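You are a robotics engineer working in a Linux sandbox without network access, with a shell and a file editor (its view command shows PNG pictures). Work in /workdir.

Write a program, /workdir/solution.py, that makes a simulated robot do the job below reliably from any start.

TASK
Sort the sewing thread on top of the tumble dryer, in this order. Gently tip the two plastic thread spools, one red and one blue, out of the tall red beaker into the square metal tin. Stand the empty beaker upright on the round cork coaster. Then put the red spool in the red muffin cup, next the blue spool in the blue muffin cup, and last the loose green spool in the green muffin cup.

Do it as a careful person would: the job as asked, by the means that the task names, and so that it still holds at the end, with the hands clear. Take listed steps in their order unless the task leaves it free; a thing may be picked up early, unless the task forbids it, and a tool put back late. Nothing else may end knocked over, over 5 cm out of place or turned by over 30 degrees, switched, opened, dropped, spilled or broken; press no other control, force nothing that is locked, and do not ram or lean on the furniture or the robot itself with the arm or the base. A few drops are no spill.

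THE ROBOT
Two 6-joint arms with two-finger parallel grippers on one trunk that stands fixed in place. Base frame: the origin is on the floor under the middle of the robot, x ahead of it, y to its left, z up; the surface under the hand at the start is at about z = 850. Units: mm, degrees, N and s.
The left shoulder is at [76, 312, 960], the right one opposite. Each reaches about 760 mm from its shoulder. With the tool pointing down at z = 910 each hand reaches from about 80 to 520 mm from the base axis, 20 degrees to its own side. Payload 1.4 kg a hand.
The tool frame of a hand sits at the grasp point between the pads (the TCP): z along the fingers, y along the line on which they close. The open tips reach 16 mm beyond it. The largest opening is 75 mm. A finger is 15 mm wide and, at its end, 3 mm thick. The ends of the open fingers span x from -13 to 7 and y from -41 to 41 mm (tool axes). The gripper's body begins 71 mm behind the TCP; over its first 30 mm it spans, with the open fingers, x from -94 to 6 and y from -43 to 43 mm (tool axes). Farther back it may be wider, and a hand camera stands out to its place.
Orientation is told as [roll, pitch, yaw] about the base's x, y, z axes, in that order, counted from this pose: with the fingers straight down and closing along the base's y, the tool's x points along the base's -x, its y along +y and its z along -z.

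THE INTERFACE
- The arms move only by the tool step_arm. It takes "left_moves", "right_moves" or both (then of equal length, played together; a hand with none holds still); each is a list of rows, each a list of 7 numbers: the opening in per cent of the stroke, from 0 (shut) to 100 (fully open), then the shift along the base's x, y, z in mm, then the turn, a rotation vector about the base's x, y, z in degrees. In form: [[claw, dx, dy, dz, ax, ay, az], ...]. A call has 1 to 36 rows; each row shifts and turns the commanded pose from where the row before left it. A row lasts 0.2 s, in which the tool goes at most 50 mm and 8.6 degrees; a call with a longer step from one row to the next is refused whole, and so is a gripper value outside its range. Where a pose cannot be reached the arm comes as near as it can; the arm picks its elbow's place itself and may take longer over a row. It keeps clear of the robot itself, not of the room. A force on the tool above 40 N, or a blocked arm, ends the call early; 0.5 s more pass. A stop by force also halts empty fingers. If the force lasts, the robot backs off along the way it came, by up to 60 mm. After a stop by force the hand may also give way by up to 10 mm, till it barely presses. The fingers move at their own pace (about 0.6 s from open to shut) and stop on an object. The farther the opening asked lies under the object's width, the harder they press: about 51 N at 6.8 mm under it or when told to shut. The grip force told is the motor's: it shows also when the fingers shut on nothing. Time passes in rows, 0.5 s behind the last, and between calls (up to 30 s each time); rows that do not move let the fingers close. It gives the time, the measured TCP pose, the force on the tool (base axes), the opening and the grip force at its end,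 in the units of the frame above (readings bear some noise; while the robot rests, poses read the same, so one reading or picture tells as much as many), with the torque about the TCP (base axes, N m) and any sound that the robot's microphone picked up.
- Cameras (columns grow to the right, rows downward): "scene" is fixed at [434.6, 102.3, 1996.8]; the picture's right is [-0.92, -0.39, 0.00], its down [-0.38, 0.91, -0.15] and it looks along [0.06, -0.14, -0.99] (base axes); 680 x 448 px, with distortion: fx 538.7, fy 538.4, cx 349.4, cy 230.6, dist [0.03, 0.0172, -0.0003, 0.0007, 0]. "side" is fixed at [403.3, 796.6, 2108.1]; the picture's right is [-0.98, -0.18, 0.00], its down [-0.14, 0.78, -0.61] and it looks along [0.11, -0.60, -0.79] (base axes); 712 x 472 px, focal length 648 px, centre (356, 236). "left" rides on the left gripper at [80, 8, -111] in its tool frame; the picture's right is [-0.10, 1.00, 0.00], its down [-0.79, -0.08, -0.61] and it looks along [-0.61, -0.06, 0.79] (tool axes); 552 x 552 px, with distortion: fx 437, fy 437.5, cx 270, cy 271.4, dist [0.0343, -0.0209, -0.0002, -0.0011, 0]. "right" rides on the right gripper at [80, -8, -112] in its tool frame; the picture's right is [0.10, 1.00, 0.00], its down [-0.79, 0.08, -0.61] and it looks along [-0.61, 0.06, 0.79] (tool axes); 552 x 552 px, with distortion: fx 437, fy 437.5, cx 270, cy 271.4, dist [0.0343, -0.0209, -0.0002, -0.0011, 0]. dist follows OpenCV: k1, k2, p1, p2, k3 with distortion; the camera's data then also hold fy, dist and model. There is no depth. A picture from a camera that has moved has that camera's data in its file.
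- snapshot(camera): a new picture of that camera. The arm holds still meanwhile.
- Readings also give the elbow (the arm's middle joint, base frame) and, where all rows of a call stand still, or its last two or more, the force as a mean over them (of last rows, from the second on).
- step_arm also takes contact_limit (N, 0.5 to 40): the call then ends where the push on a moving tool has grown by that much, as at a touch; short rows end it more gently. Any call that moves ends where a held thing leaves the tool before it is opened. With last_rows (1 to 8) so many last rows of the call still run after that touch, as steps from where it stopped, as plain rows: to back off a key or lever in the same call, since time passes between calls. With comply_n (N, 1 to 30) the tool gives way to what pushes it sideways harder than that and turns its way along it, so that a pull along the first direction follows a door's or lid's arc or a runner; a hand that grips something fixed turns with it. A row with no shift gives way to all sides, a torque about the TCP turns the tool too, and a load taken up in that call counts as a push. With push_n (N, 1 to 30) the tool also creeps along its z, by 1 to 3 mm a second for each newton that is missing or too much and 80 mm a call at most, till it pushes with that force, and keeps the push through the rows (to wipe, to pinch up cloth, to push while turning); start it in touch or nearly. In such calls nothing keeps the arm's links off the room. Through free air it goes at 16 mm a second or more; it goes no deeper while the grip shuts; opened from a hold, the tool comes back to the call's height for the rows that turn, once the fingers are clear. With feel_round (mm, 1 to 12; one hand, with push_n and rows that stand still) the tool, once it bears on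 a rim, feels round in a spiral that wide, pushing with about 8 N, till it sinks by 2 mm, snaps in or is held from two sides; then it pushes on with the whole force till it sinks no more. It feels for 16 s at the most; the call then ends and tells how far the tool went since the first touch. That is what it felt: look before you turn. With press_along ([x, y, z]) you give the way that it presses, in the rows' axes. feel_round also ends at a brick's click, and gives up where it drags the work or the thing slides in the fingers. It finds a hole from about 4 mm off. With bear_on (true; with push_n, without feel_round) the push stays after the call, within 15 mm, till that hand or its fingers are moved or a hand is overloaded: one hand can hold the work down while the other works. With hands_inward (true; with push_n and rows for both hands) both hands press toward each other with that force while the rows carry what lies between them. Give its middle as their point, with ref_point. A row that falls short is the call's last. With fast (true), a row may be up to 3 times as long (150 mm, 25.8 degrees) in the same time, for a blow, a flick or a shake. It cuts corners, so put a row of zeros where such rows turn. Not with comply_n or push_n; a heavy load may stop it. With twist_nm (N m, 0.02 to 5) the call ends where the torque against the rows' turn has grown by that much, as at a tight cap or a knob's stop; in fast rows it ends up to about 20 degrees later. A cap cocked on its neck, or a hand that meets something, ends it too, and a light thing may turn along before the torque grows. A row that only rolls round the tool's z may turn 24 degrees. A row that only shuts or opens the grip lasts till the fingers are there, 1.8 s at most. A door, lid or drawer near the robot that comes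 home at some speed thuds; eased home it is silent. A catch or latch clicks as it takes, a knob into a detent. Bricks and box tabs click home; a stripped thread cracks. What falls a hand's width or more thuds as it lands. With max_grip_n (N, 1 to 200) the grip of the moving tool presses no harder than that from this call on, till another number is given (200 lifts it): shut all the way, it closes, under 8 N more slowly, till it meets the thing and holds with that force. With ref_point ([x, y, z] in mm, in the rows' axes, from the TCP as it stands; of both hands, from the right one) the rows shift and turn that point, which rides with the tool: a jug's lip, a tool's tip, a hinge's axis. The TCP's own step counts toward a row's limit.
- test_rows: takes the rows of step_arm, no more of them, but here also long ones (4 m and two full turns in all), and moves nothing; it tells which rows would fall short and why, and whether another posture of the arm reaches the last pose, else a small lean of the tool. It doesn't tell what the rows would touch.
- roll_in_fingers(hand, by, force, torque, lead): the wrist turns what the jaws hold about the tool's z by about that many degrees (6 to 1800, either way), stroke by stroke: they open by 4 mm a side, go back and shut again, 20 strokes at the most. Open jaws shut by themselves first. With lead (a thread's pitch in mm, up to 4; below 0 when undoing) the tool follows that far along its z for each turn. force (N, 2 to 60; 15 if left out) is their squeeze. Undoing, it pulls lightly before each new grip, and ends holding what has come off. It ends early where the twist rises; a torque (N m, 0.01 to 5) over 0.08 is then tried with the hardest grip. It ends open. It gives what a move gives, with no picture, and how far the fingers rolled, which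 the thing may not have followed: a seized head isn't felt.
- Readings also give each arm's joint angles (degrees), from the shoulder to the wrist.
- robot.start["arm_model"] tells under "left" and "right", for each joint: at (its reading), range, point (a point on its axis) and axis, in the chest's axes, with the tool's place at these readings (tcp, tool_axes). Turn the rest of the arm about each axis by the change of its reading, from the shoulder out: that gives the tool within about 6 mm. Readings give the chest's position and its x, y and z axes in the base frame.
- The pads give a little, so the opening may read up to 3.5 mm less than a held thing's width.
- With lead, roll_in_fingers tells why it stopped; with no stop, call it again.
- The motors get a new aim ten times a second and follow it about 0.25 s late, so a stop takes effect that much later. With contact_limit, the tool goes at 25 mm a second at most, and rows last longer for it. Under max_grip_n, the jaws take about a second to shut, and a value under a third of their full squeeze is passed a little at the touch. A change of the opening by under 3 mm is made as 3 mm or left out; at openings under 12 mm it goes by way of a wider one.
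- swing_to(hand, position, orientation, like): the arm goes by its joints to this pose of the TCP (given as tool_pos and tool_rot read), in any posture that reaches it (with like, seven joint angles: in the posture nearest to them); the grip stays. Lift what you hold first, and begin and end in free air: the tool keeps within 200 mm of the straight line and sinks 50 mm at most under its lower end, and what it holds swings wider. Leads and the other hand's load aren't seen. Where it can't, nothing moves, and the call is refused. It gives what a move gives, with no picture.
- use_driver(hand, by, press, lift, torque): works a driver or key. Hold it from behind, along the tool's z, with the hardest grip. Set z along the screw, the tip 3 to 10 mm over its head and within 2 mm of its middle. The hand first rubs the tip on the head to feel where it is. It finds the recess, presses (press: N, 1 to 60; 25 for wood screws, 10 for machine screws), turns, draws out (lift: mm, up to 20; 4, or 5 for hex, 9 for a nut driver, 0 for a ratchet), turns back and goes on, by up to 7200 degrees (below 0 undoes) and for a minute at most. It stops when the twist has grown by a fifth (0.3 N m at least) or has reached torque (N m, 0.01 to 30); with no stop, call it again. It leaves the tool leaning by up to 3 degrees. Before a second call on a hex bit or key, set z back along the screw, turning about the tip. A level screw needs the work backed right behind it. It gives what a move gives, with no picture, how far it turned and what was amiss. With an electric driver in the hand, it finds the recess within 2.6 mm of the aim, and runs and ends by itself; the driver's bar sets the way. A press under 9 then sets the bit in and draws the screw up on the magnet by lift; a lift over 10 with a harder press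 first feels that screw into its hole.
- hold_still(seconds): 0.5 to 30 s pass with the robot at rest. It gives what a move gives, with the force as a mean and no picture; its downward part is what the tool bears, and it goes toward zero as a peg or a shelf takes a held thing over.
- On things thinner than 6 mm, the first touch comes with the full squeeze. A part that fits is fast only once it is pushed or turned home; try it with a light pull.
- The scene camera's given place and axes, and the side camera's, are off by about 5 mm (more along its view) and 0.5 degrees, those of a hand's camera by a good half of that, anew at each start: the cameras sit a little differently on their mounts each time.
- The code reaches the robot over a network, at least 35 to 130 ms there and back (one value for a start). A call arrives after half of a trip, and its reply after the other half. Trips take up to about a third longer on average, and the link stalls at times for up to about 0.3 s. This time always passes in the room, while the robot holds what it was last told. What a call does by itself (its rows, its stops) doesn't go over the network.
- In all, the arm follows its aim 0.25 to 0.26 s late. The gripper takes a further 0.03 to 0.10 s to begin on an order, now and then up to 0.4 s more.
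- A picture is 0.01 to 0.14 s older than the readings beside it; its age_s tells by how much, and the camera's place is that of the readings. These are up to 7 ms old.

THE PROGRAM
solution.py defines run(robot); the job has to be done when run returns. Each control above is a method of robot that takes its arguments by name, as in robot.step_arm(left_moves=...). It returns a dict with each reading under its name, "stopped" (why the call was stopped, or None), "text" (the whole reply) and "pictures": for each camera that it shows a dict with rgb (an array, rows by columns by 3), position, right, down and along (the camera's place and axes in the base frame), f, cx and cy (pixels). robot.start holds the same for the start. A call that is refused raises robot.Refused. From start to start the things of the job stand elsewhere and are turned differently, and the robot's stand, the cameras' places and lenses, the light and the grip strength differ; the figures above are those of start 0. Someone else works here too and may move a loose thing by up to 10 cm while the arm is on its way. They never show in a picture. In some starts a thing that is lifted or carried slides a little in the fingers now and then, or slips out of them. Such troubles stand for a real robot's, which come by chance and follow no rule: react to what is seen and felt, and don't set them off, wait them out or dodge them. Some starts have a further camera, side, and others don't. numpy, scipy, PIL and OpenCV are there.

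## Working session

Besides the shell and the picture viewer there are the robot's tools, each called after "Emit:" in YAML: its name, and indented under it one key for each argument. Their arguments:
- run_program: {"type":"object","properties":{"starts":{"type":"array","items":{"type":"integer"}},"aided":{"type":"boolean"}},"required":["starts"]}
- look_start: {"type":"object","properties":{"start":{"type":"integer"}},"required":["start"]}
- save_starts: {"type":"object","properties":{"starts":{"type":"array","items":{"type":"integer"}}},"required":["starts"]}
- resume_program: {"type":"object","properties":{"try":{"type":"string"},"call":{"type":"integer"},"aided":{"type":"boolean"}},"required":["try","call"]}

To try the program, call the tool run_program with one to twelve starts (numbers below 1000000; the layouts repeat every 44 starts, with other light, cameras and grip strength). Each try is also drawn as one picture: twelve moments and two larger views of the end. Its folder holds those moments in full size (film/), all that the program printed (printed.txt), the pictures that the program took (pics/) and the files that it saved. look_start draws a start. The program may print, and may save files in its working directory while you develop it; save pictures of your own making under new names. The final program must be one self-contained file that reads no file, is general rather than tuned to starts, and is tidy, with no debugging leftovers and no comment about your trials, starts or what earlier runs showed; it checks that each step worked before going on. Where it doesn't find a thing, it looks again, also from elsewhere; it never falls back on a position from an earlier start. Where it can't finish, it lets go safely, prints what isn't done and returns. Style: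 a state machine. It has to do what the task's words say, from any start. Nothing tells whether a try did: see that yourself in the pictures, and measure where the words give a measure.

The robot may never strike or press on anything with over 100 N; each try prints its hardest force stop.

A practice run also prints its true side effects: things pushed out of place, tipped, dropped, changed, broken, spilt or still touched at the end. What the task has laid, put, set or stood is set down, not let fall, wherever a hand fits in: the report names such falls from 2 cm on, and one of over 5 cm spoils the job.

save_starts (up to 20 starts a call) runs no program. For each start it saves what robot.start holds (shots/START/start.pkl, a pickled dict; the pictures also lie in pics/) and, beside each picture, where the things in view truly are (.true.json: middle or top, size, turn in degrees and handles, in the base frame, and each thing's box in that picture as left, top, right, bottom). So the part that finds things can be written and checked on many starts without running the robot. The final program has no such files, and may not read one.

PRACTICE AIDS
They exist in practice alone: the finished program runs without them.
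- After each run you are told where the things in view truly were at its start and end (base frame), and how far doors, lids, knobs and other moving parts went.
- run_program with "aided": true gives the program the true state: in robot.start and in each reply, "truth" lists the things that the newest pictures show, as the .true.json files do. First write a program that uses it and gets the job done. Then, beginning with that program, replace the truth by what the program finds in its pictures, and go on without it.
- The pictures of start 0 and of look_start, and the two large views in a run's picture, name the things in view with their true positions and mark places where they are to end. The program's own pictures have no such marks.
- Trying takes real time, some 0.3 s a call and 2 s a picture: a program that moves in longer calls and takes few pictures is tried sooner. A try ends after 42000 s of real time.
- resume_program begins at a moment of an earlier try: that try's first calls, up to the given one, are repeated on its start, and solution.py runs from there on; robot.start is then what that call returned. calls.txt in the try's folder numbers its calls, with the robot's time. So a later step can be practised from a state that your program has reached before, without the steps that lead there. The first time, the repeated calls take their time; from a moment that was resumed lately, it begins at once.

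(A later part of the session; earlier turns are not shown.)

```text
truly, at the start (base frame, mm): plastic beaker middle [599.0, 239.0, 915.0], turned -115.0 degrees; square cake tin middle [490.0, 57.0, 875.0], turned 0.0 degrees; coaster middle [406.0, 222.0, 852.0], turned -169.0 degrees; thread spool middle [604.0, 251.0, 875.0], turned -121.0 degrees; silicone muffin cup middle [396.0, -92.0, 866.0], turned -84.0 degrees; thread spool middle [593.0, 227.0, 878.0], turned -120.0 degrees; silicone muffin cup middle [534.0, -114.0, 866.0], turned -58.0 degrees; thread spool middle [412.0, -230.0, 870.0], turned 69.0 degrees; silicone muffin cup middle [661.0, -257.0, 866.0], turned 136.0 degrees; tumble dryer start button middle [344.0, -275.0, 760.0], slid to -0.0 (shut 0.0, open 2.0); tumble dryer power button middle [344.0, -170.0, 760.0], slid to -0.0 (shut 0.0, open 2.0); washing machine soap drawer middle [447.0, -454.0, 770.0], slid to 0.0 (shut 0.0, open 200.0); linen napkin middle [521.0, 521.0, 914.0], its own corners [[363.0, 344.0, 916.0], [686.0, 365.0, 915.0], [672.0, 687.0, 917.0], [349.0, 667.0, 915.0]], 100% lying open; laundry cabinet right drawer middle [504.0, 547.0, 778.0], slid to 0.0 (shut 0.0, open 370.0); gym towel middle [590.0, -510.0, 856.0], its own corners [[802.0, -587.0, 853.0], [802.0, -580.0, 859.0], [381.0, -580.0, 859.0], [381.0, -584.0, 853.0]], 52% lying open; tumble dryer program dial middle [336.0, -15.0, 776.0], turned to -0.0 degrees (shut 0.0, open 315.0)
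truly, at the end (base frame, mm): plastic beaker middle [402.0, 222.0, 920.0], turned -141.0 degrees; square cake tin middle [490.0, 57.0, 875.0], turned 0.0 degrees; coaster middle [406.0, 222.0, 852.0], turned -169.0 degrees; thread spool middle [396.0, -92.0, 872.0], turned -69.0 degrees; silicone muffin cup middle [396.0, -92.0, 866.0], turned -85.0 degrees; thread spool middle [533.0, -113.0, 872.0], turned 91.0 degrees; silicone muffin cup middle [533.0, -113.0, 866.0], turned -55.0 degrees; thread spool middle [657.0, -257.0, 875.0], turned 72.0 degrees; silicone muffin cup middle [661.0, -257.0, 866.0], turned 136.0 degrees; tumble dryer water tank middle [418.0, 168.0, 768.0], slid to 0.0 (shut 0.0, open 200.0); linen napkin middle [521.0, 521.0, 914.0], its own corners [[363.0, 344.0, 916.0], [686.0, 365.0, 915.0], [672.0, 687.0, 917.0], [349.0, 667.0, 915.0]], 100% lying open; washing machine soap drawer middle [447.0, -454.0, 770.0], slid to 0.0 (shut 0.0, open 200.0); tumble dryer program dial middle [336.0, -15.0, 776.0], turned to -0.0 degrees (shut 0.0, open 315.0); gym towel middle [590.0, -510.0, 856.0], its own corners [[802.0, -587.0, 853.0], [802.0, -580.0, 859.0], [381.0, -580.0, 859.0], [381.0, -584.0, 853.0]], 52% lying open; washing machine program dial middle [356.0, -635.0, 776.0], turned to -0.0 degrees (shut 0.0, open 315.0)
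truly, parts that move: tumble dryer start button slides from 0 (shut) to 2 (open) mm: -0 at the start, -0 to -0 on the way, -0 at the end; tumble dryer power button slides from 0 (shut) to 2 (open) mm: -0 at the start, -0 to -0 on the way, -0 at the end; washing machine soap drawer slides from 0 (shut) to 200 (open) mm: 0 at the start, 0 to 0 on the way, 0 at the end; laundry cabinet right drawer slides from 0 (shut) to 370 (open) mm: 0 at the start, 0 to 0 on the way, 0 at the end; tumble dryer program dial turns from 0 (shut) to 315 (open) degrees: -0 at the start, -0 to -0 on the way, -0 at the end; tumble dryer water tank slides from 0 (shut) to 200 (open) mm: 0 at the start, 0 to 0 on the way, 0 at the end; washing machine program dial turns from 0 (shut) to 315 (open) degrees: -0 at the start, -0 to -0 on the way, -0 at the end; iron heat dial turns from 0 (shut) to 270 (open) degrees: 0 at the start, 0 to 0 on the way, 0 at the end
Done.

start 803719: the program ran to its end; ended at 245 s after 136 calls; force stops 0; side effects: none; picture: runs/022_start803719/film.png
truly, at the start (base frame, mm): plastic beaker middle [626.0, 164.0, 915.0], turned 71.0 degrees; square cake tin middle [604.0, -26.0, 875.0], turned -88.0 degrees; coaster middle [440.0, 152.0, 852.0], turned 178.0 degrees; thread spool middle [622.0, 152.0, 875.0], turned 66.0 degrees; silicone muffin cup middle [454.0, -198.0, 866.0], turned -40.0 degrees; thread spool middle [631.0, 177.0, 878.0], turned 67.0 degrees; silicone muffin cup middle [584.0, -216.0, 866.0], turned 113.0 degrees; thread spool middle [479.0, -287.0, 870.0], turned -115.0 degrees; silicone muffin cup middle [620.0, -328.0, 866.0], turned -110.0 degrees; tumble dryer start button middle [394.0, -325.0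, 760.0], slid to -0.0 (shut 0.0, open 2.0); tumble dryer power button middle [394.0, -220.0, 760.0], slid to -0.0 (shut 0.0, open 2.0); washing machine soap drawer middle [497.0, -504.0, 770.0], slid to 0.0 (shut 0.0, open 200.0); tumble dryer program dial middle [386.0, -65.0, 776.0], turned to -0.0 degrees (shut 0.0, open 315.0); tumble dryer water tank middle [468.0, 118.0, 768.0], slid to 0.0 (shut 0.0, open 200.0); linen napkin middle [571.0, 471.0, 914.0], its own corners [[413.0, 294.0, 916.0], [736.0, 315.0, 915.0], [722.0, 637.0, 917.0], [399.0, 617.0, 915.0]], 100% lying open; laundry cabinet right drawer middle [554.0, 497.0, 778.0], slid to 0.0 (shut 0.0, open 370.0)
truly, at the end (base frame, mm): plastic beaker middle [440.0, 154.0, 920.0], turned 52.0 degrees; square cake tin middle [604.0, -26.0, 875.0], turned -88.0 degrees; coaster middle [440.0, 152.0, 852.0], turned 178.0 degrees; thread spool middle [453.0, -199.0, 875.0], turned -58.0 degrees; silicone muffin cup middle [454.0, -198.0, 866.0], turned -40.0 degrees; thread spool middle [586.0, -215.0, 877.0], turned -119.0 degrees; silicone muffin cup middle [584.0, -216.0, 866.0], turned 113.0 degrees; thread spool middle [621.0, -329.0, 875.0], turned -120.0 degrees; silicone muffin cup middle [620.0, -328.0, 866.0], turned -109.0 degrees; tumble dryer power button middle [394.0, -220.0, 760.0], slid to -0.0 (shut 0.0, open 2.0); linen napkin middle [571.0, 471.0, 914.0], its own corners [[413.0, 294.0, 916.0], [736.0, 315.0, 915.0], [722.0, 637.0, 917.0], [399.0, 617.0, 915.0]], 100% lying open; tumble dryer program dial middle [386.0, -65.0, 776.0], turned to -0.0 degrees (shut 0.0, open 315.0); tumble dryer water tank middle [468.0, 118.0, 768.0], slid to 0.0 (shut 0.0, open 200.0); washing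 machine soap drawer middle [497.0, -504.0, 770.0], slid to 0.0 (shut 0.0, open 200.0); laundry cabinet right drawer middle [554.0, 497.0, 778.0], slid to 0.0 (shut 0.0, open 370.0)
truly, parts that move: tumble dryer start button slides from 0 (shut) to 2 (open) mm: -0 at the start, -0 to -0 on the way, -0 at the end; tumble dryer power button slides from 0 (shut) to 2 (open) mm: -0 at the start, -0 to -0 on the way, -0 at the end; washing machine soap drawer slides from 0 (shut) to 200 (open) mm: 0 at the start, 0 to 0 on the way, 0 at the end; tumble dryer program dial turns from 0 (shut) to 315 (open) degrees: -0 at the start, -0 to -0 on the way, -0 at the end; tumble dryer water tank slides from 0 (shut) to 200 (open) mm: 0 at the start, 0 to 0 on the way, 0 at the end; laundry cabinet right drawer slides from 0 (shut) to 370 (open) mm: 0 at the start, 0 to 0 on the way, 0 at the end; washing machine program dial turns from 0 (shut) to 315 (open) degrees: -0 at the start, -0 to -0 on the way, -0 at the end
Done.

start 854623: the program ran to its end; ended at 295 s after 167 calls; force stops 0; side effects: none; picture: runs/022_start854623/film.png
truly, at the start (base frame, mm): plastic beaker middle [654.0, 234.0, 915.0], turned -76.0 degrees; square cake tin middle [700.0, 20.0, 875.0], turned -163.0 degrees; coaster middle [482.0, 203.0, 852.0], turned -135.0 degrees; thread spool middle [651.0, 246.0, 875.0], turned -82.0 degrees; silicone muffin cup middle [452.0, -205.0, 866.0], turned 58.0 degrees; thread spool middle [657.0, 221.0, 878.0], turned -81.0 degrees; silicone muffin cup middle [611.0, -190.0, 866.0], turned 0.0 degrees; thread spool middle [450.0, -305.0, 870.0], turned -176.0 degrees; silicone muffin cup middle [663.0, -279.0,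 866.0], turned 45.0 degrees; tumble dryer start button middle [344.0, -275.0, 760.0], slid to -0.0 (shut 0.0, open 2.0); tumble dryer power button middle [344.0, -170.0, 760.0], slid to -0.0 (shut 0.0, open 2.0); washing machine soap drawer middle [447.0, -454.0, 770.0], slid to 0.0 (shut 0.0, open 200.0); linen napkin middle [521.0, 521.0, 914.0], its own corners [[363.0, 344.0, 916.0], [686.0, 365.0, 915.0], [672.0, 687.0, 917.0], [349.0, 667.0, 915.0]], 100% lying open; gym towel middle [590.0, -510.0, 856.0], its own corners [[802.0, -587.0, 853.0], [802.0, -580.0, 859.0], [381.0, -580.0, 859.0], [381.0, -584.0, 853.0]], 52% lying open; tumble dryer program dial middle [336.0, -15.0, 776.0], turned to -0.0 degrees (shut 0.0, open 315.0); laundry cabinet right drawer middle [504.0, 547.0, 778.0], slid to 0.0 (shut 0.0, open 370.0)
truly, at the end (base frame, mm): plastic beaker middle [482.0, 204.0, 920.0], turned -107.0 degrees; square cake tin middle [696.0, 20.0, 875.0], turned -161.0 degrees; coaster middle [482.0, 203.0, 852.0], turned -135.0 degrees; thread spool middle [452.0, -205.0, 872.0], turned -6.0 degrees; silicone muffin cup middle [452.0, -205.0, 866.0], turned 58.0 degrees; thread spool middle [611.0, -191.0, 872.0], turned 133.0 degrees; silicone muffin cup middle [611.0, -190.0, 866.0], turned 0.0 degrees; thread spool middle [668.0, -276.0, 875.0], turned 143.0 degrees; silicone muffin cup middle [663.0, -279.0, 866.0], turned 45.0 degrees; tumble dryer water tank middle [418.0, 168.0, 768.0], slid to 0.0 (shut 0.0, open 200.0); linen napkin middle [521.0, 521.0, 914.0], its own corners [[363.0, 344.0, 916.0], [686.0, 365.0, 915.0], [672.0, 687.0, 917.0], [349.0, 667.0, 915.0]], 100% lying open; washing machine soap drawer middle [447.0, -454.0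, 770.0], slid to 0.0 (shut 0.0, open 200.0); tumble dryer program dial middle [336.0, -15.0, 776.0], turned to -0.0 degrees (shut 0.0, open 315.0); gym towel middle [590.0, -510.0, 856.0], its own corners [[802.0, -587.0, 853.0], [802.0, -580.0, 859.0], [381.0, -580.0, 859.0], [381.0, -584.0, 853.0]], 52% lying open; laundry cabinet right drawer middle [504.0, 547.0, 778.0], slid to 0.0 (shut 0.0, open 370.0); washing machine program dial middle [356.0, -635.0, 776.0], turned to -0.0 degrees (shut 0.0, open 315.0)
truly, parts that move: tumble dryer start button slides from 0 (shut) to 2 (open) mm: -0 at the start, -0 to -0 on the way, -0 at the end; tumble dryer power button slides from 0 (shut) to 2 (open) mm: -0 at the start, -0 to -0 on the way, -0 at the end; washing machine soap drawer slides from 0 (shut) to 200 (open) mm: 0 at the start, 0 to 0 on the way, 0 at the end; tumble dryer program dial turns from 0 (shut) to 315 (open) degrees: -0 at the start, -0 to -0 on the way, -0 at the end; laundry cabinet right drawer slides from 0 (shut) to 370 (open) mm: 0 at the start, 0 to 0 on the way, 0 at the end; tumble dryer water tank slides from 0 (shut) to 200 (open) mm: 0 at the start, 0 to 0 on the way, 0 at the end; washing machine program dial turns from 0 (shut) to 315 (open) degrees: -0 at the start, -0 to -0 on the way, -0 at the end; iron heat dial turns from 0 (shut) to 270 (open) degrees: 0 at the start, 0 to 0 on the way, 0 at the end
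Done.

start 704521: the program ran to its end; ended at 222 s after 134 calls; force stops 0; side effects: none; picture: runs/022_start704521/film.png
truly, at the start (base frame, mm): plastic beaker middle [616.0, 277.0, 915.0], turned -86.0 degrees; square cake tin middle [568.0, 57.0, 875.0], turned -172.0 degrees; coaster middle [506.0, 279.0, 852.0], turned -162.0 degrees; thread spool middle [615.0, 290.0, 875.0], turned -78.0 degrees; silicone muffin cup middle [460.0, -100.0, 866.0], turned 0.0 degrees; thread spool middle [617.0, 263.0, 877.0], turned -79.0 degrees; silicone muffin cup middle [550.0, -100.0, 866.0], turned 0.0 degrees; thread spool middle [505.0, -165.0, 870.0], turned -151.0 degrees; silicone muffin cup middle [719.0, -234.0, 866.0], turned 92.0 degrees; tumble dryer start button middle [394.0, -225.0, 760.0], slid to -0.0 (shut 0.0, open 2.0); washing machine soap drawer middle [497.0, -404.0, 770.0], slid to 0.0 (shut 0.0, open 200.0); tumble dryer water tank middle [468.0, 218.0, 768.0], slid to 0.0 (shut 0.0, open 200.0); gym towel middle [640.0, -460.0, 856.0], its own corners [[852.0, -537.0, 853.0], [852.0, -530.0, 859.0], [431.0, -530.0, 859.0], [431.0, -534.0, 853.0]], 52% lying open; tumble dryer program dial middle [386.0, 35.0, 776.0], turned to -0.0 degrees (shut 0.0, open 315.0); washing machine program dial middle [406.0, -585.0, 776.0], turned to -0.0 degrees (shut 0.0, open 315.0); linen napkin middle [571.0, 571.0, 914.0], its own corners [[413.0, 394.0, 916.0], [736.0, 415.0, 915.0], [722.0, 737.0, 917.0], [399.0, 717.0, 915.0]], 100% lying open
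truly, at the end (base frame, mm): plastic beaker middle [508.0, 280.0, 920.0], turned -106.0 degrees; square cake tin middle [568.0, 57.0, 875.0], turned -172.0 degrees; coaster middle [506.0, 279.0, 852.0], turned -162.0 degrees; thread spool middle [460.0, -100.0, 873.0], turned 144.0 degrees; silicone muffin cup middle [460.0, -100.0, 866.0], turned 0.0 degrees; thread spool middle [550.0, -100.0, 873.0], turned 143.0 degrees; silicone muffin cup middle [550.0, -100.0, 866.0], turned 0.0 degrees; thread spool middle [723.0, -234.0, 875.0], turned 150.0 degrees; silicone muffin cup middle [719.0, -234.0, 866.0], turned 92.0 degrees; tumble dryer start button middle [394.0, -225.0, 760.0], slid to -0.0 (shut 0.0, open 2.0); tumble dryer water tank middle [468.0, 218.0, 768.0], slid to 0.0 (shut 0.0, open 200.0); tumble dryer power button middle [394.0, -120.0, 760.0], slid to -0.0 (shut 0.0, open 2.0); washing machine soap drawer middle [497.0, -404.0, 770.0], slid to 0.0 (shut 0.0, open 200.0); tumble dryer program dial middle [386.0, 35.0, 776.0], turned to -0.0 degrees (shut 0.0, open 315.0); washing machine program dial middle [406.0, -585.0, 776.0], turned to -0.0 degrees (shut 0.0, open 315.0); linen napkin middle [571.0, 571.0, 914.0], its own corners [[413.0, 394.0, 916.0], [736.0, 415.0, 915.0], [722.0, 737.0, 917.0], [399.0, 717.0, 915.0]], 100% lying open
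truly, parts that move: tumble dryer start button slides from 0 (shut) to 2 (open) mm: -0 at the start, -0 to -0 on the way, -0 at the end; washing machine soap drawer slides from 0 (shut) to 200 (open) mm: 0 at the start, 0 to 0 on the way, 0 at the end; tumble dryer water tank slides from 0 (shut) to 200 (open) mm: 0 at the start, 0 to 0 on the way, 0 at the end; tumble dryer program dial turns from 0 (shut) to 315 (open) degrees: -0 at the start, -0 to -0 on the way, -0 at the end; washing machine program dial turns from 0 (shut) to 315 (open) degrees: -0 at the start, -0 to -0 on the way, -0 at the end; tumble dryer power button slides from 0 (shut) to 2 (open) mm: -0 at the start, -0 to -0 on the way, -0 at the end
Done.

start 540931: the program ran to its end; ended at 228 s after 128 calls; force stops 0; side effects: none; picture: runs/022_start540931/film.png
truly, at the start (base frame, mm): plastic beaker middle [694.0, 232.0, 915.0], turned -29.0 degrees; square cake tin middle [574.0, 10.0, 875.0], turned 102.0 degrees; coaster middle [559.0, 228.0, 852.0], turned -100.0 degrees; thread spool middle [683.0, 239.0, 875.0], turned -21.0 degrees; silicone muffin cup middle [543.0, -205.0, 866.0], turned -84.0 degrees; thread spool middle [707.0, 225.0, 877.0], turned -22.0 degrees; silicone muffin cup middle [636.0, -190.0, 866.0], turned 0.0 degrees; thread spool middle [471.0, -285.0, 870.0], turned -58.0 degrees; silicone muffin cup middle [813.0, -263.0, 866.0], turned 67.0 degrees; tumble dryer start button middle [444.0, -275.0, 760.0], slid to -0.0 (shut 0.0, open 2.0); tumble dryer power button middle [444.0, -170.0, 760.0], slid to -0.0 (shut 0.0, open 2.0); washing machine soap drawer middle [547.0, -454.0, 770.0], slid to 0.0 (shut 0.0, open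 200.0); tumble dryer water tank middle [518.0, 168.0, 768.0], slid to 0.0 (shut 0.0, open 200.0); tumble dryer program dial middle [436.0, -15.0, 776.0], turned to -0.0 degrees (shut 0.0, open 315.0); washing machine program dial middle [456.0, -635.0, 776.0], turned to -0.0 degrees (shut 0.0, open 315.0); gym towel middle [690.0, -510.0, 856.0], its own corners [[902.0, -587.0, 853.0], [902.0, -580.0, 859.0], [481.0, -580.0, 859.0], [481.0, -584.0, 853.0]], 52% lying open
truly, at the end (base frame, mm): plastic beaker middle [561.0, 228.0, 920.0], turned -48.0 degrees; square cake tin middle [574.0, 9.0, 875.0], turned 102.0 degrees; coaster middle [559.0, 228.0, 852.0], turned -100.0 degrees; thread spool middle [543.0, -205.0, 872.0], turned 108.0 degrees; silicone muffin cup middle [543.0, -205.0, 866.0], turned -84.0 degrees; thread spool middle [637.0, -190.0, 876.0], turned 50.0 degrees; silicone muffin cup middle [636.0, -190.0, 866.0], turned 0.0 degrees; thread spool middle [813.0, -271.0, 879.0], turned -39.0 degrees; silicone muffin cup middle [813.0, -263.0, 866.0], turned 67.0 degrees; tumble dryer start button middle [444.0, -275.0, 760.0], slid to -0.0 (shut 0.0, open 2.0); tumble dryer power button middle [444.0, -170.0, 760.0], slid to -0.0 (shut 0.0, open 2.0); tumble dryer water tank middle [518.0, 168.0, 768.0], slid to 0.0 (shut 0.0, open 200.0); washing machine soap drawer middle [547.0, -454.0, 770.0], slid to 0.0 (shut 0.0, open 200.0); tumble dryer program dial middle [436.0, -15.0, 776.0], turned to -0.0 degrees (shut 0.0, open 315.0); linen napkin middle [621.0, 521.0, 914.0], its own corners [[463.0, 344.0, 916.0], [786.0, 365.0, 915.0], [772.0, 687.0, 917.0], [449.0, 667.0, 915.0]], 100% lying open
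truly, parts that move: tumble dryer start button slides from 0 (shut) to 2 (open) mm: -0 at the start, -0 to -0 on the way, -0 at the end; tumble dryer power button slides from 0 (shut) to 2 (open) mm: -0 at the start, -0 to -0 on the way, -0 at the end; washing machine soap drawer slides from 0 (shut) to 200 (open) mm: 0 at the start, 0 to 0 on the way, 0 at the end; tumble dryer water tank slides from 0 (shut) to 200 (open) mm: 0 at the start, 0 to 0 on the way, 0 at the end; tumble dryer program dial turns from 0 (shut) to 315 (open) degrees: -0 at the start, -0 to -0 on the way, -0 at the end; washing machine program dial turns from 0 (shut) to 315 (open) degrees: -0 at the start, -0 to -0 on the way, -0 at the end; laundry cabinet right drawer slides from 0 (shut) to 370 (open) mm: 0 at the start, 0 to 0 on the way, 0 at the end; tumble dryer door turns from 0 (shut) to 130 (open) degrees: 0 at the start, 0 to 0 on the way, 0 at the end
Done.

start 759305: the program ran to its end; ended at 201 s after 123 calls; force stops 0; side effects: none; picture: runs/022_start759305/film.png
truly, at the start (base frame, mm): plastic beaker middle [616.0, 212.0, 915.0], turned 170.0 degrees; square cake tin middle [578.0, 4.0, 875.0], turned -95.0 degrees; coaster middle [473.0, 188.0, 852.0], turned -88.0 degrees; thread spool middle [629.0, 210.0, 875.0], turned 178.0 degrees; silicone muffin cup middle [470.0, -201.0, 866.0], turned -106.0 degrees; thread spool middle [602.0, 215.0, 877.0], turned 177.0 degrees; silicone muffin cup middle [576.0, -190.0, 866.0], turned 0.0 degrees; thread spool middle [509.0, -277.0, 870.0], turned 41.0 degrees; silicone muffin cup middle [665.0, -262.0, 866.0], turned -76.0 degrees; tumble dryer start button middle [394.0, -275.0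, 760.0], slid to -0.0 (shut 0.0, open 2.0); tumble dryer power button middle [394.0, -170.0, 760.0], slid to -0.0 (shut 0.0, open 2.0); washing machine soap drawer middle [497.0, -454.0, 770.0], slid to 0.0 (shut 0.0, open 200.0); tumble dryer water tank middle [468.0, 168.0, 768.0], slid to 0.0 (shut 0.0, open 200.0); tumble dryer program dial middle [386.0, -15.0, 776.0], turned to -0.0 degrees (shut 0.0, open 315.0); gym towel middle [640.0, -510.0, 856.0], its own corners [[852.0, -587.0, 853.0], [852.0, -580.0, 859.0], [431.0, -580.0, 859.0], [431.0, -584.0, 853.0]], 52% lying open; linen napkin middle [571.0, 521.0, 914.0], its own corners [[413.0, 344.0, 916.0], [736.0, 365.0, 915.0], [722.0, 687.0, 917.0], [399.0, 667.0, 915.0]], 100% lying open
truly, at the end (base frame, mm): plastic beaker middle [468.0, 190.0, 920.0], turned 138.0 degrees; square cake tin middle [578.0, 4.0, 875.0], turned -95.0 degrees; coaster middle [473.0, 188.0, 852.0], turned -88.0 degrees; thread spool middle [470.0, -202.0, 872.0], turned 144.0 degrees; silicone muffin cup middle [470.0, -201.0, 866.0], turned -106.0 degrees; thread spool middle [573.0, -195.0, 875.0], turned 132.0 degrees; silicone muffin cup middle [576.0, -190.0, 866.0], turned 0.0 degrees; thread spool middle [666.0, -258.0, 875.0], turned 26.0 degrees; silicone muffin cup middle [665.0, -261.0, 866.0], turned -76.0 degrees; tumble dryer power button middle [394.0, -170.0, 760.0], slid to -0.0 (shut 0.0, open 2.0); tumble dryer water tank middle [468.0, 168.0, 768.0], slid to 0.0 (shut 0.0, open 200.0); washing machine soap drawer middle [497.0, -454.0, 770.0], slid to 0.0 (shut 0.0, open 200.0); linen napkin middle [571.0, 521.0, 914.0], its own corners [[413.0, 344.0, 916.0], [736.0, 365.0, 915.0], [722.0, 687.0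, 917.0], [399.0, 667.0, 915.0]], 100% lying open; tumble dryer program dial middle [386.0, -15.0, 776.0], turned to -0.0 degrees (shut 0.0, open 315.0)
truly, parts that move: tumble dryer start button slides from 0 (shut) to 2 (open) mm: -0 at the start, -0 to -0 on the way, -0 at the end; tumble dryer power button slides from 0 (shut) to 2 (open) mm: -0 at the start, -0 to -0 on the way, -0 at the end; washing machine soap drawer slides from 0 (shut) to 200 (open) mm: 0 at the start, 0 to 0 on the way, 0 at the end; tumble dryer water tank slides from 0 (shut) to 200 (open) mm: 0 at the start, 0 to 0 on the way, 0 at the end; tumble dryer program dial turns from 0 (shut) to 315 (open) degrees: -0 at the start, -0 to -0 on the way, -0 at the end; washing machine program dial turns from 0 (shut) to 315 (open) degrees: -0 at the start, -0 to -0 on the way, -0 at the end; laundry cabinet right drawer slides from 0 (shut) to 370 (open) mm: 0 at the start, 0 to 0 on the way, 0 at the end; iron heat dial turns from 0 (shut) to 270 (open) degrees: 0 at the start, 0 to 0 on the way, 0 at the end
Done.
```

```bash
cd /workdir/runs; ls 022_start901734 022_start901734/film | tr '\n' ' '; python3 - <<'EOF'
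import glob,cv2,numpy as np,os
ims=[]
for d in sorted(glob.glob('/workdir/runs/022_*')):
    fs=sorted(f for f in glob.glob(d+'/pics/*_scene.png'))
    im=cv2.imread(fs[-1]); im=cv2.resize(im,(500,340),interpolation=cv2.INTER_AREA); cv2.putText(im,d.split('start')[-1],(4,18),0,.6,(0,255,255),2); ims.append(im)
cv2.imwrite('/workdir/dev/z.png',np.vstack([np.hstack(ims[i:i+4]) for i in range(0,12,4)]))
EOF
```

```text
022_start901734: calls.txt film film.png pics printed.txt solution.py  022_start901734/film: 00_0s.png 01_22s.png 02_55s.png 03_75s.png 04_98s.png 05_124s.png 06_160s.png 07_191s.png 08_225s.png 09_287s.png 10_362s.png 11_374s.png 
```

View /workdir/dev/z.png

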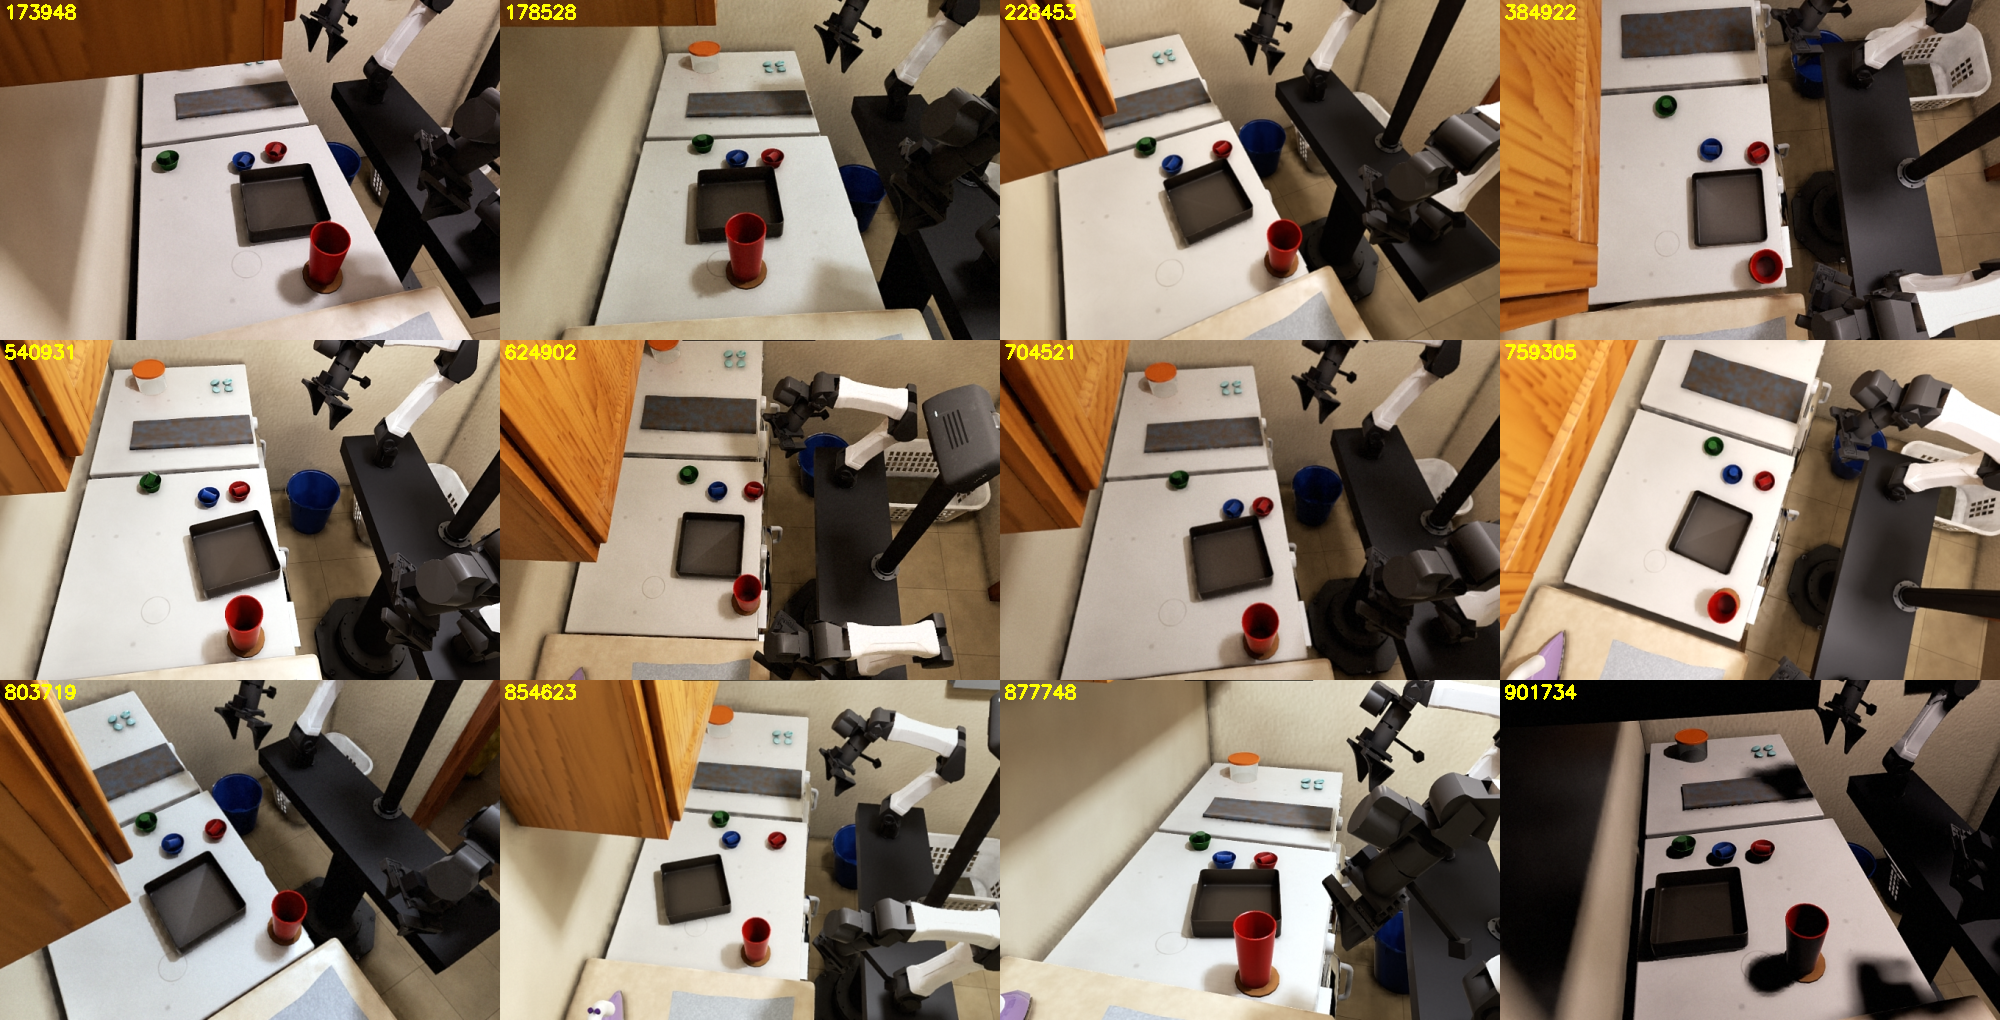

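View /workdir/runs/022_start901734/film.png

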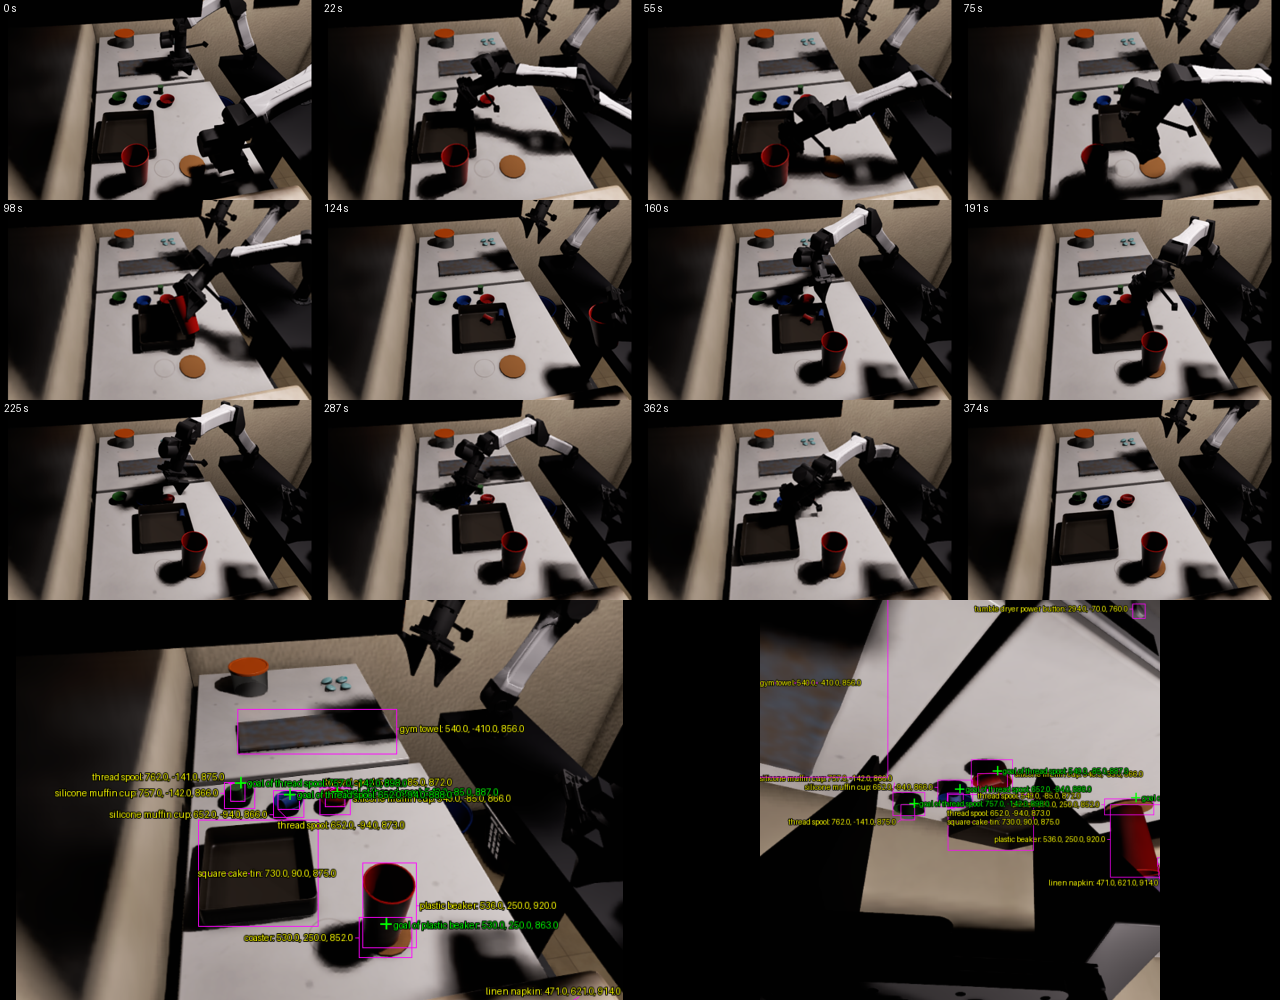

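Emit:
run_program:
  starts: [932236,741356,609355,520193,446172,347183,439934,206035,916206,520891,845197,801841]

```text
start 932236: the program ran to its end; ended at 292 s after 180 calls; force stops 0; side effects: none; picture: runs/023_start932236/film.png
truly, at the start (base frame, mm): plastic beaker middle [668.0, 220.0, 915.0], turned 31.0 degrees; square cake tin middle [549.0, 29.0, 875.0], turned 95.0 degrees; coaster middle [495.0, 225.0, 852.0], turned 100.0 degrees; thread spool middle [657.0, 214.0, 875.0], turned 39.0 degrees; silicone muffin cup middle [510.0, -131.0, 866.0], turned 0.0 degrees; thread spool middle [680.0, 228.0, 877.0], turned 38.0 degrees; silicone muffin cup middle [600.0, -131.0, 866.0], turned 0.0 degrees; thread spool middle [481.0, -238.0, 870.0], turned 157.0 degrees; silicone muffin cup middle [709.0, -260.0, 866.0], turned -21.0 degrees; tumble dryer start button middle [444.0, -275.0, 760.0], slid to -0.0 (shut 0.0, open 2.0); tumble dryer power button middle [444.0, -170.0, 760.0], slid to -0.0 (shut 0.0, open 2.0); washing machine soap drawer middle [547.0, -454.0, 770.0], slid to 0.0 (shut 0.0, open 200.0); tumble dryer water tank middle [518.0, 168.0, 768.0], slid to 0.0 (shut 0.0, open 200.0); tumble dryer program dial middle [436.0, -15.0, 776.0], turned to -0.0 degrees (shut 0.0, open 315.0); washing machine program dial middle [456.0, -635.0, 776.0], turned to -0.0 degrees (shut 0.0, open 315.0); gym towel middle [690.0, -510.0, 856.0], its own corners [[902.0, -587.0, 853.0], [902.0, -580.0, 859.0], [481.0, -580.0, 859.0], [481.0, -584.0, 853.0]], 52% lying open
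truly, at the end (base frame, mm): plastic beaker middle [492.0, 225.0, 920.0], turned 22.0 degrees; square cake tin middle [550.0, 29.0, 875.0], turned 96.0 degrees; coaster middle [495.0, 225.0, 852.0], turned 100.0 degrees; thread spool middle [511.0, -133.0, 875.0], turned -58.0 degrees; silicone muffin cup middle [510.0, -131.0, 866.0], turned 0.0 degrees; thread spool middle [599.0, -132.0, 872.0], turned -57.0 degrees; silicone muffin cup middle [599.0, -132.0, 866.0], turned 1.0 degrees; thread spool middle [705.0, -257.0, 875.0], turned 98.0 degrees; silicone muffin cup middle [709.0, -260.0, 866.0], turned -21.0 degrees; tumble dryer start button middle [444.0, -275.0, 760.0], slid to -0.0 (shut 0.0, open 2.0); tumble dryer power button middle [444.0, -170.0, 760.0], slid to -0.0 (shut 0.0, open 2.0); tumble dryer water tank middle [518.0, 168.0, 768.0], slid to 0.0 (shut 0.0, open 200.0); washing machine soap drawer middle [547.0, -454.0, 770.0], slid to 0.0 (shut 0.0, open 200.0); tumble dryer program dial middle [436.0, -15.0, 776.0], turned to -0.0 degrees (shut 0.0, open 315.0); linen napkin middle [621.0, 521.0, 914.0], its own corners [[463.0, 344.0, 916.0], [786.0, 365.0, 915.0], [772.0, 687.0, 917.0], [449.0, 667.0, 915.0]], 100% lying open
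truly, parts that move: tumble dryer start button slides from 0 (shut) to 2 (open) mm: -0 at the start, -0 to -0 on the way, -0 at the end; tumble dryer power button slides from 0 (shut) to 2 (open) mm: -0 at the start, -0 to -0 on the way, -0 at the end; washing machine soap drawer slides from 0 (shut) to 200 (open) mm: 0 at the start, 0 to 0 on the way, 0 at the end; tumble dryer water tank slides from 0 (shut) to 200 (open) mm: 0 at the start, 0 to 0 on the way, 0 at the end; tumble dryer program dial turns from 0 (shut) to 315 (open) degrees: -0 at the start, -0 to -0 on the way, -0 at the end; washing machine program dial turns from 0 (shut) to 315 (open) degrees: -0 at the start, -0 to -0 on the way, -0 at the end; laundry cabinet right drawer slides from 0 (shut) to 370 (open) mm: 0 at the start, 0 to 0 on the way, 0 at the end; iron heat dial turns from 0 (shut) to 270 (open) degrees: 0 at the start, 0 to 0 on the way, 0 at the end
Done.

start 741356: the program ran to its end; ended at 408 s after 231 calls; force stops 0; side effects: none; picture: runs/023_start741356/film.png
truly, at the start (base frame, mm): plastic beaker middle [683.0, 176.0, 915.0], turned 0.0 degrees; square cake tin middle [748.0, -46.0, 875.0], turned -164.0 degrees; coaster middle [498.0, 152.0, 852.0], turned 145.0 degrees; thread spool middle [670.0, 176.0, 875.0], turned 8.0 degrees; silicone muffin cup middle [529.0, -240.0, 866.0], turned 0.0 degrees; thread spool middle [697.0, 176.0, 877.0], turned 7.0 degrees; silicone muffin cup middle [669.0, -227.0, 866.0], turned 155.0 degrees; thread spool middle [557.0, -337.0, 870.0], turned 27.0 degrees; silicone muffin cup middle [732.0, -341.0, 866.0], turned 17.0 degrees; tumble dryer start button middle [344.0, -325.0, 760.0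], slid to -0.0 (shut 0.0, open 2.0); tumble dryer power button middle [344.0, -220.0, 760.0], slid to -0.0 (shut 0.0, open 2.0); washing machine soap drawer middle [447.0, -504.0, 770.0], slid to 0.0 (shut 0.0, open 200.0); tumble dryer program dial middle [336.0, -65.0, 776.0], turned to -0.0 degrees (shut 0.0, open 315.0); linen napkin middle [521.0, 471.0, 914.0], its own corners [[363.0, 294.0, 916.0], [686.0, 315.0, 915.0], [672.0, 637.0, 917.0], [349.0, 617.0, 915.0]], 100% lying open; gym towel middle [590.0, -560.0, 856.0], its own corners [[802.0, -637.0, 853.0], [802.0, -630.0, 859.0], [381.0, -630.0, 859.0], [381.0, -634.0, 853.0]], 52% lying open; laundry cabinet right drawer middle [504.0, 497.0, 778.0], slid to 0.0 (shut 0.0, open 370.0)
truly, at the end (base frame, mm): plastic beaker middle [492.0, 155.0, 920.0], turned -60.0 degrees; square cake tin middle [743.0, -41.0, 875.0], turned -165.0 degrees; coaster middle [498.0, 152.0, 852.0], turned 145.0 degrees; thread spool middle [529.0, -240.0, 873.0], turned -109.0 degrees; silicone muffin cup middle [529.0, -240.0, 866.0], turned 0.0 degrees; thread spool middle [669.0, -225.0, 874.0], turned 108.0 degrees; silicone muffin cup middle [669.0, -227.0, 866.0], turned 155.0 degrees; thread spool middle [737.0, -340.0, 875.0], turned -31.0 degrees; silicone muffin cup middle [732.0, -341.0, 866.0], turned 17.0 degrees; linen napkin middle [521.0, 471.0, 914.0], its own corners [[363.0, 294.0, 916.0], [686.0, 315.0, 915.0], [672.0, 637.0, 917.0], [349.0, 617.0, 915.0]], 100% lying open; tumble dryer water tank middle [418.0, 118.0, 768.0], slid to 0.0 (shut 0.0, open 200.0); tumble dryer program dial middle [336.0, -65.0, 776.0], turned to -0.0 degrees (shut 0.0, open 315.0); washing machine soap drawer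 middle [447.0, -504.0, 770.0], slid to 0.0 (shut 0.0, open 200.0); laundry cabinet right drawer middle [504.0, 497.0, 778.0], slid to 0.0 (shut 0.0, open 370.0); gym towel middle [590.0, -560.0, 856.0], its own corners [[802.0, -637.0, 853.0], [802.0, -630.0, 859.0], [381.0, -630.0, 859.0], [381.0, -634.0, 853.0]], 52% lying open
truly, parts that move: tumble dryer start button slides from 0 (shut) to 2 (open) mm: -0 at the start, -0 to -0 on the way, -0 at the end; tumble dryer power button slides from 0 (shut) to 2 (open) mm: -0 at the start, -0 to -0 on the way, -0 at the end; washing machine soap drawer slides from 0 (shut) to 200 (open) mm: 0 at the start, 0 to 0 on the way, 0 at the end; tumble dryer program dial turns from 0 (shut) to 315 (open) degrees: -0 at the start, -0 to -0 on the way, -0 at the end; laundry cabinet right drawer slides from 0 (shut) to 370 (open) mm: 0 at the start, 0 to 0 on the way, 0 at the end; tumble dryer water tank slides from 0 (shut) to 200 (open) mm: 0 at the start, 0 to 0 on the way, 0 at the end; iron heat dial turns from 0 (shut) to 270 (open) degrees: 0 at the start, 0 to 0 on the way, 0 at the end; washing machine program dial turns from 0 (shut) to 315 (open) degrees: -0 at the start, -0 to -0 on the way, -0 at the end
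Done.

start 609355: the program ran to its end; ended at 393 s after 213 calls; force stops 0; side effects: none; picture: runs/023_start609355/film.png
truly, at the start (base frame, mm): plastic beaker middle [699.0, 228.0, 915.0], turned 128.0 degrees; square cake tin middle [702.0, 12.0, 875.0], turned -88.0 degrees; coaster middle [480.0, 177.0, 852.0], turned 84.0 degrees; thread spool middle [707.0, 218.0, 875.0], turned 122.0 degrees; silicone muffin cup middle [510.0, -178.0, 866.0], turned 55.0 degrees; silicone muffin cup middle [620.0, -190.0, 866.0], turned 0.0 degrees; thread spool middle [452.0, -258.0, 870.0], turned -118.0 degrees; silicone muffin cup middle [775.0, -241.0, 866.0], turned 44.0 degrees; tumble dryer start button middle [394.0, -275.0, 760.0], slid to -0.0 (shut 0.0, open 2.0); tumble dryer power button middle [394.0, -170.0, 760.0], slid to -0.0 (shut 0.0, open 2.0); washing machine soap drawer middle [497.0, -454.0, 770.0], slid to 0.0 (shut 0.0, open 200.0); tumble dryer water tank middle [468.0, 168.0, 768.0], slid to 0.0 (shut 0.0, open 200.0); tumble dryer program dial middle [386.0, -15.0, 776.0], turned to -0.0 degrees (shut 0.0, open 315.0); gym towel middle [640.0, -510.0, 856.0], its own corners [[852.0, -587.0, 853.0], [852.0, -580.0, 859.0], [431.0, -580.0, 859.0], [431.0, -584.0, 853.0]], 52% lying open; linen napkin middle [571.0, 521.0, 914.0], its own corners [[413.0, 344.0, 916.0], [736.0, 365.0, 915.0], [722.0, 687.0, 917.0], [399.0, 667.0, 915.0]], 100% lying open; washing machine program dial middle [406.0, -635.0, 776.0], turned to -0.0 degrees (shut 0.0, open 315.0)
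truly, at the end (base frame, mm): plastic beaker middle [476.0, 182.0, 920.0], turned 92.0 degrees; square cake tin middle [698.0, 13.0, 875.0], turned -86.0 degrees; coaster middle [480.0, 177.0, 852.0], turned 84.0 degrees; thread spool middle [509.0, -178.0, 873.0], turned -177.0 degrees; silicone muffin cup middle [509.0, -178.0, 866.0], turned 56.0 degrees; thread spool middle [620.0, -190.0, 872.0], turned -53.0 degrees; silicone muffin cup middle [620.0, -190.0, 866.0], turned 0.0 degrees; thread spool middle [771.0, -245.0, 878.0], turned -144.0 degrees; silicone muffin cup middle [775.0, -243.0, 866.0], turned 40.0 degrees; tumble dryer power button middle [394.0, -170.0, 760.0], slid to -0.0 (shut 0.0, open 2.0); tumble dryer water tank middle [468.0, 168.0, 768.0], slid to 0.0 (shut 0.0, open 200.0); washing machine soap drawer middle [497.0, -454.0, 770.0], slid to 0.0 (shut 0.0, open 200.0); linen napkin middle [571.0, 521.0, 914.0], its own corners [[413.0, 344.0, 916.0], [736.0, 365.0, 915.0], [722.0, 687.0, 917.0], [399.0, 667.0, 915.0]], 100% lying open; tumble dryer program dial middle [386.0, -15.0, 776.0], turned to -0.0 degrees (shut 0.0, open 315.0)
truly, parts that move: tumble dryer start button slides from 0 (shut) to 2 (open) mm: -0 at the start, -0 to -0 on the way, -0 at the end; tumble dryer power button slides from 0 (shut) to 2 (open) mm: -0 at the start, -0 to -0 on the way, -0 at the end; washing machine soap drawer slides from 0 (shut) to 200 (open) mm: 0 at the start, 0 to 0 on the way, 0 at the end; tumble dryer water tank slides from 0 (shut) to 200 (open) mm: 0 at the start, 0 to 0 on the way, 0 at the end; tumble dryer program dial turns from 0 (shut) to 315 (open) degrees: -0 at the start, -0 to -0 on the way, -0 at the end; washing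 machine program dial turns from 0 (shut) to 315 (open) degrees: -0 at the start, -0 to -0 on the way, -0 at the end; laundry cabinet right drawer slides from 0 (shut) to 370 (open) mm: 0 at the start, 0 to 0 on the way, 0 at the end; iron heat dial turns from 0 (shut) to 270 (open) degrees: 0 at the start, 0 to 0 on the way, 0 at the end
Done.

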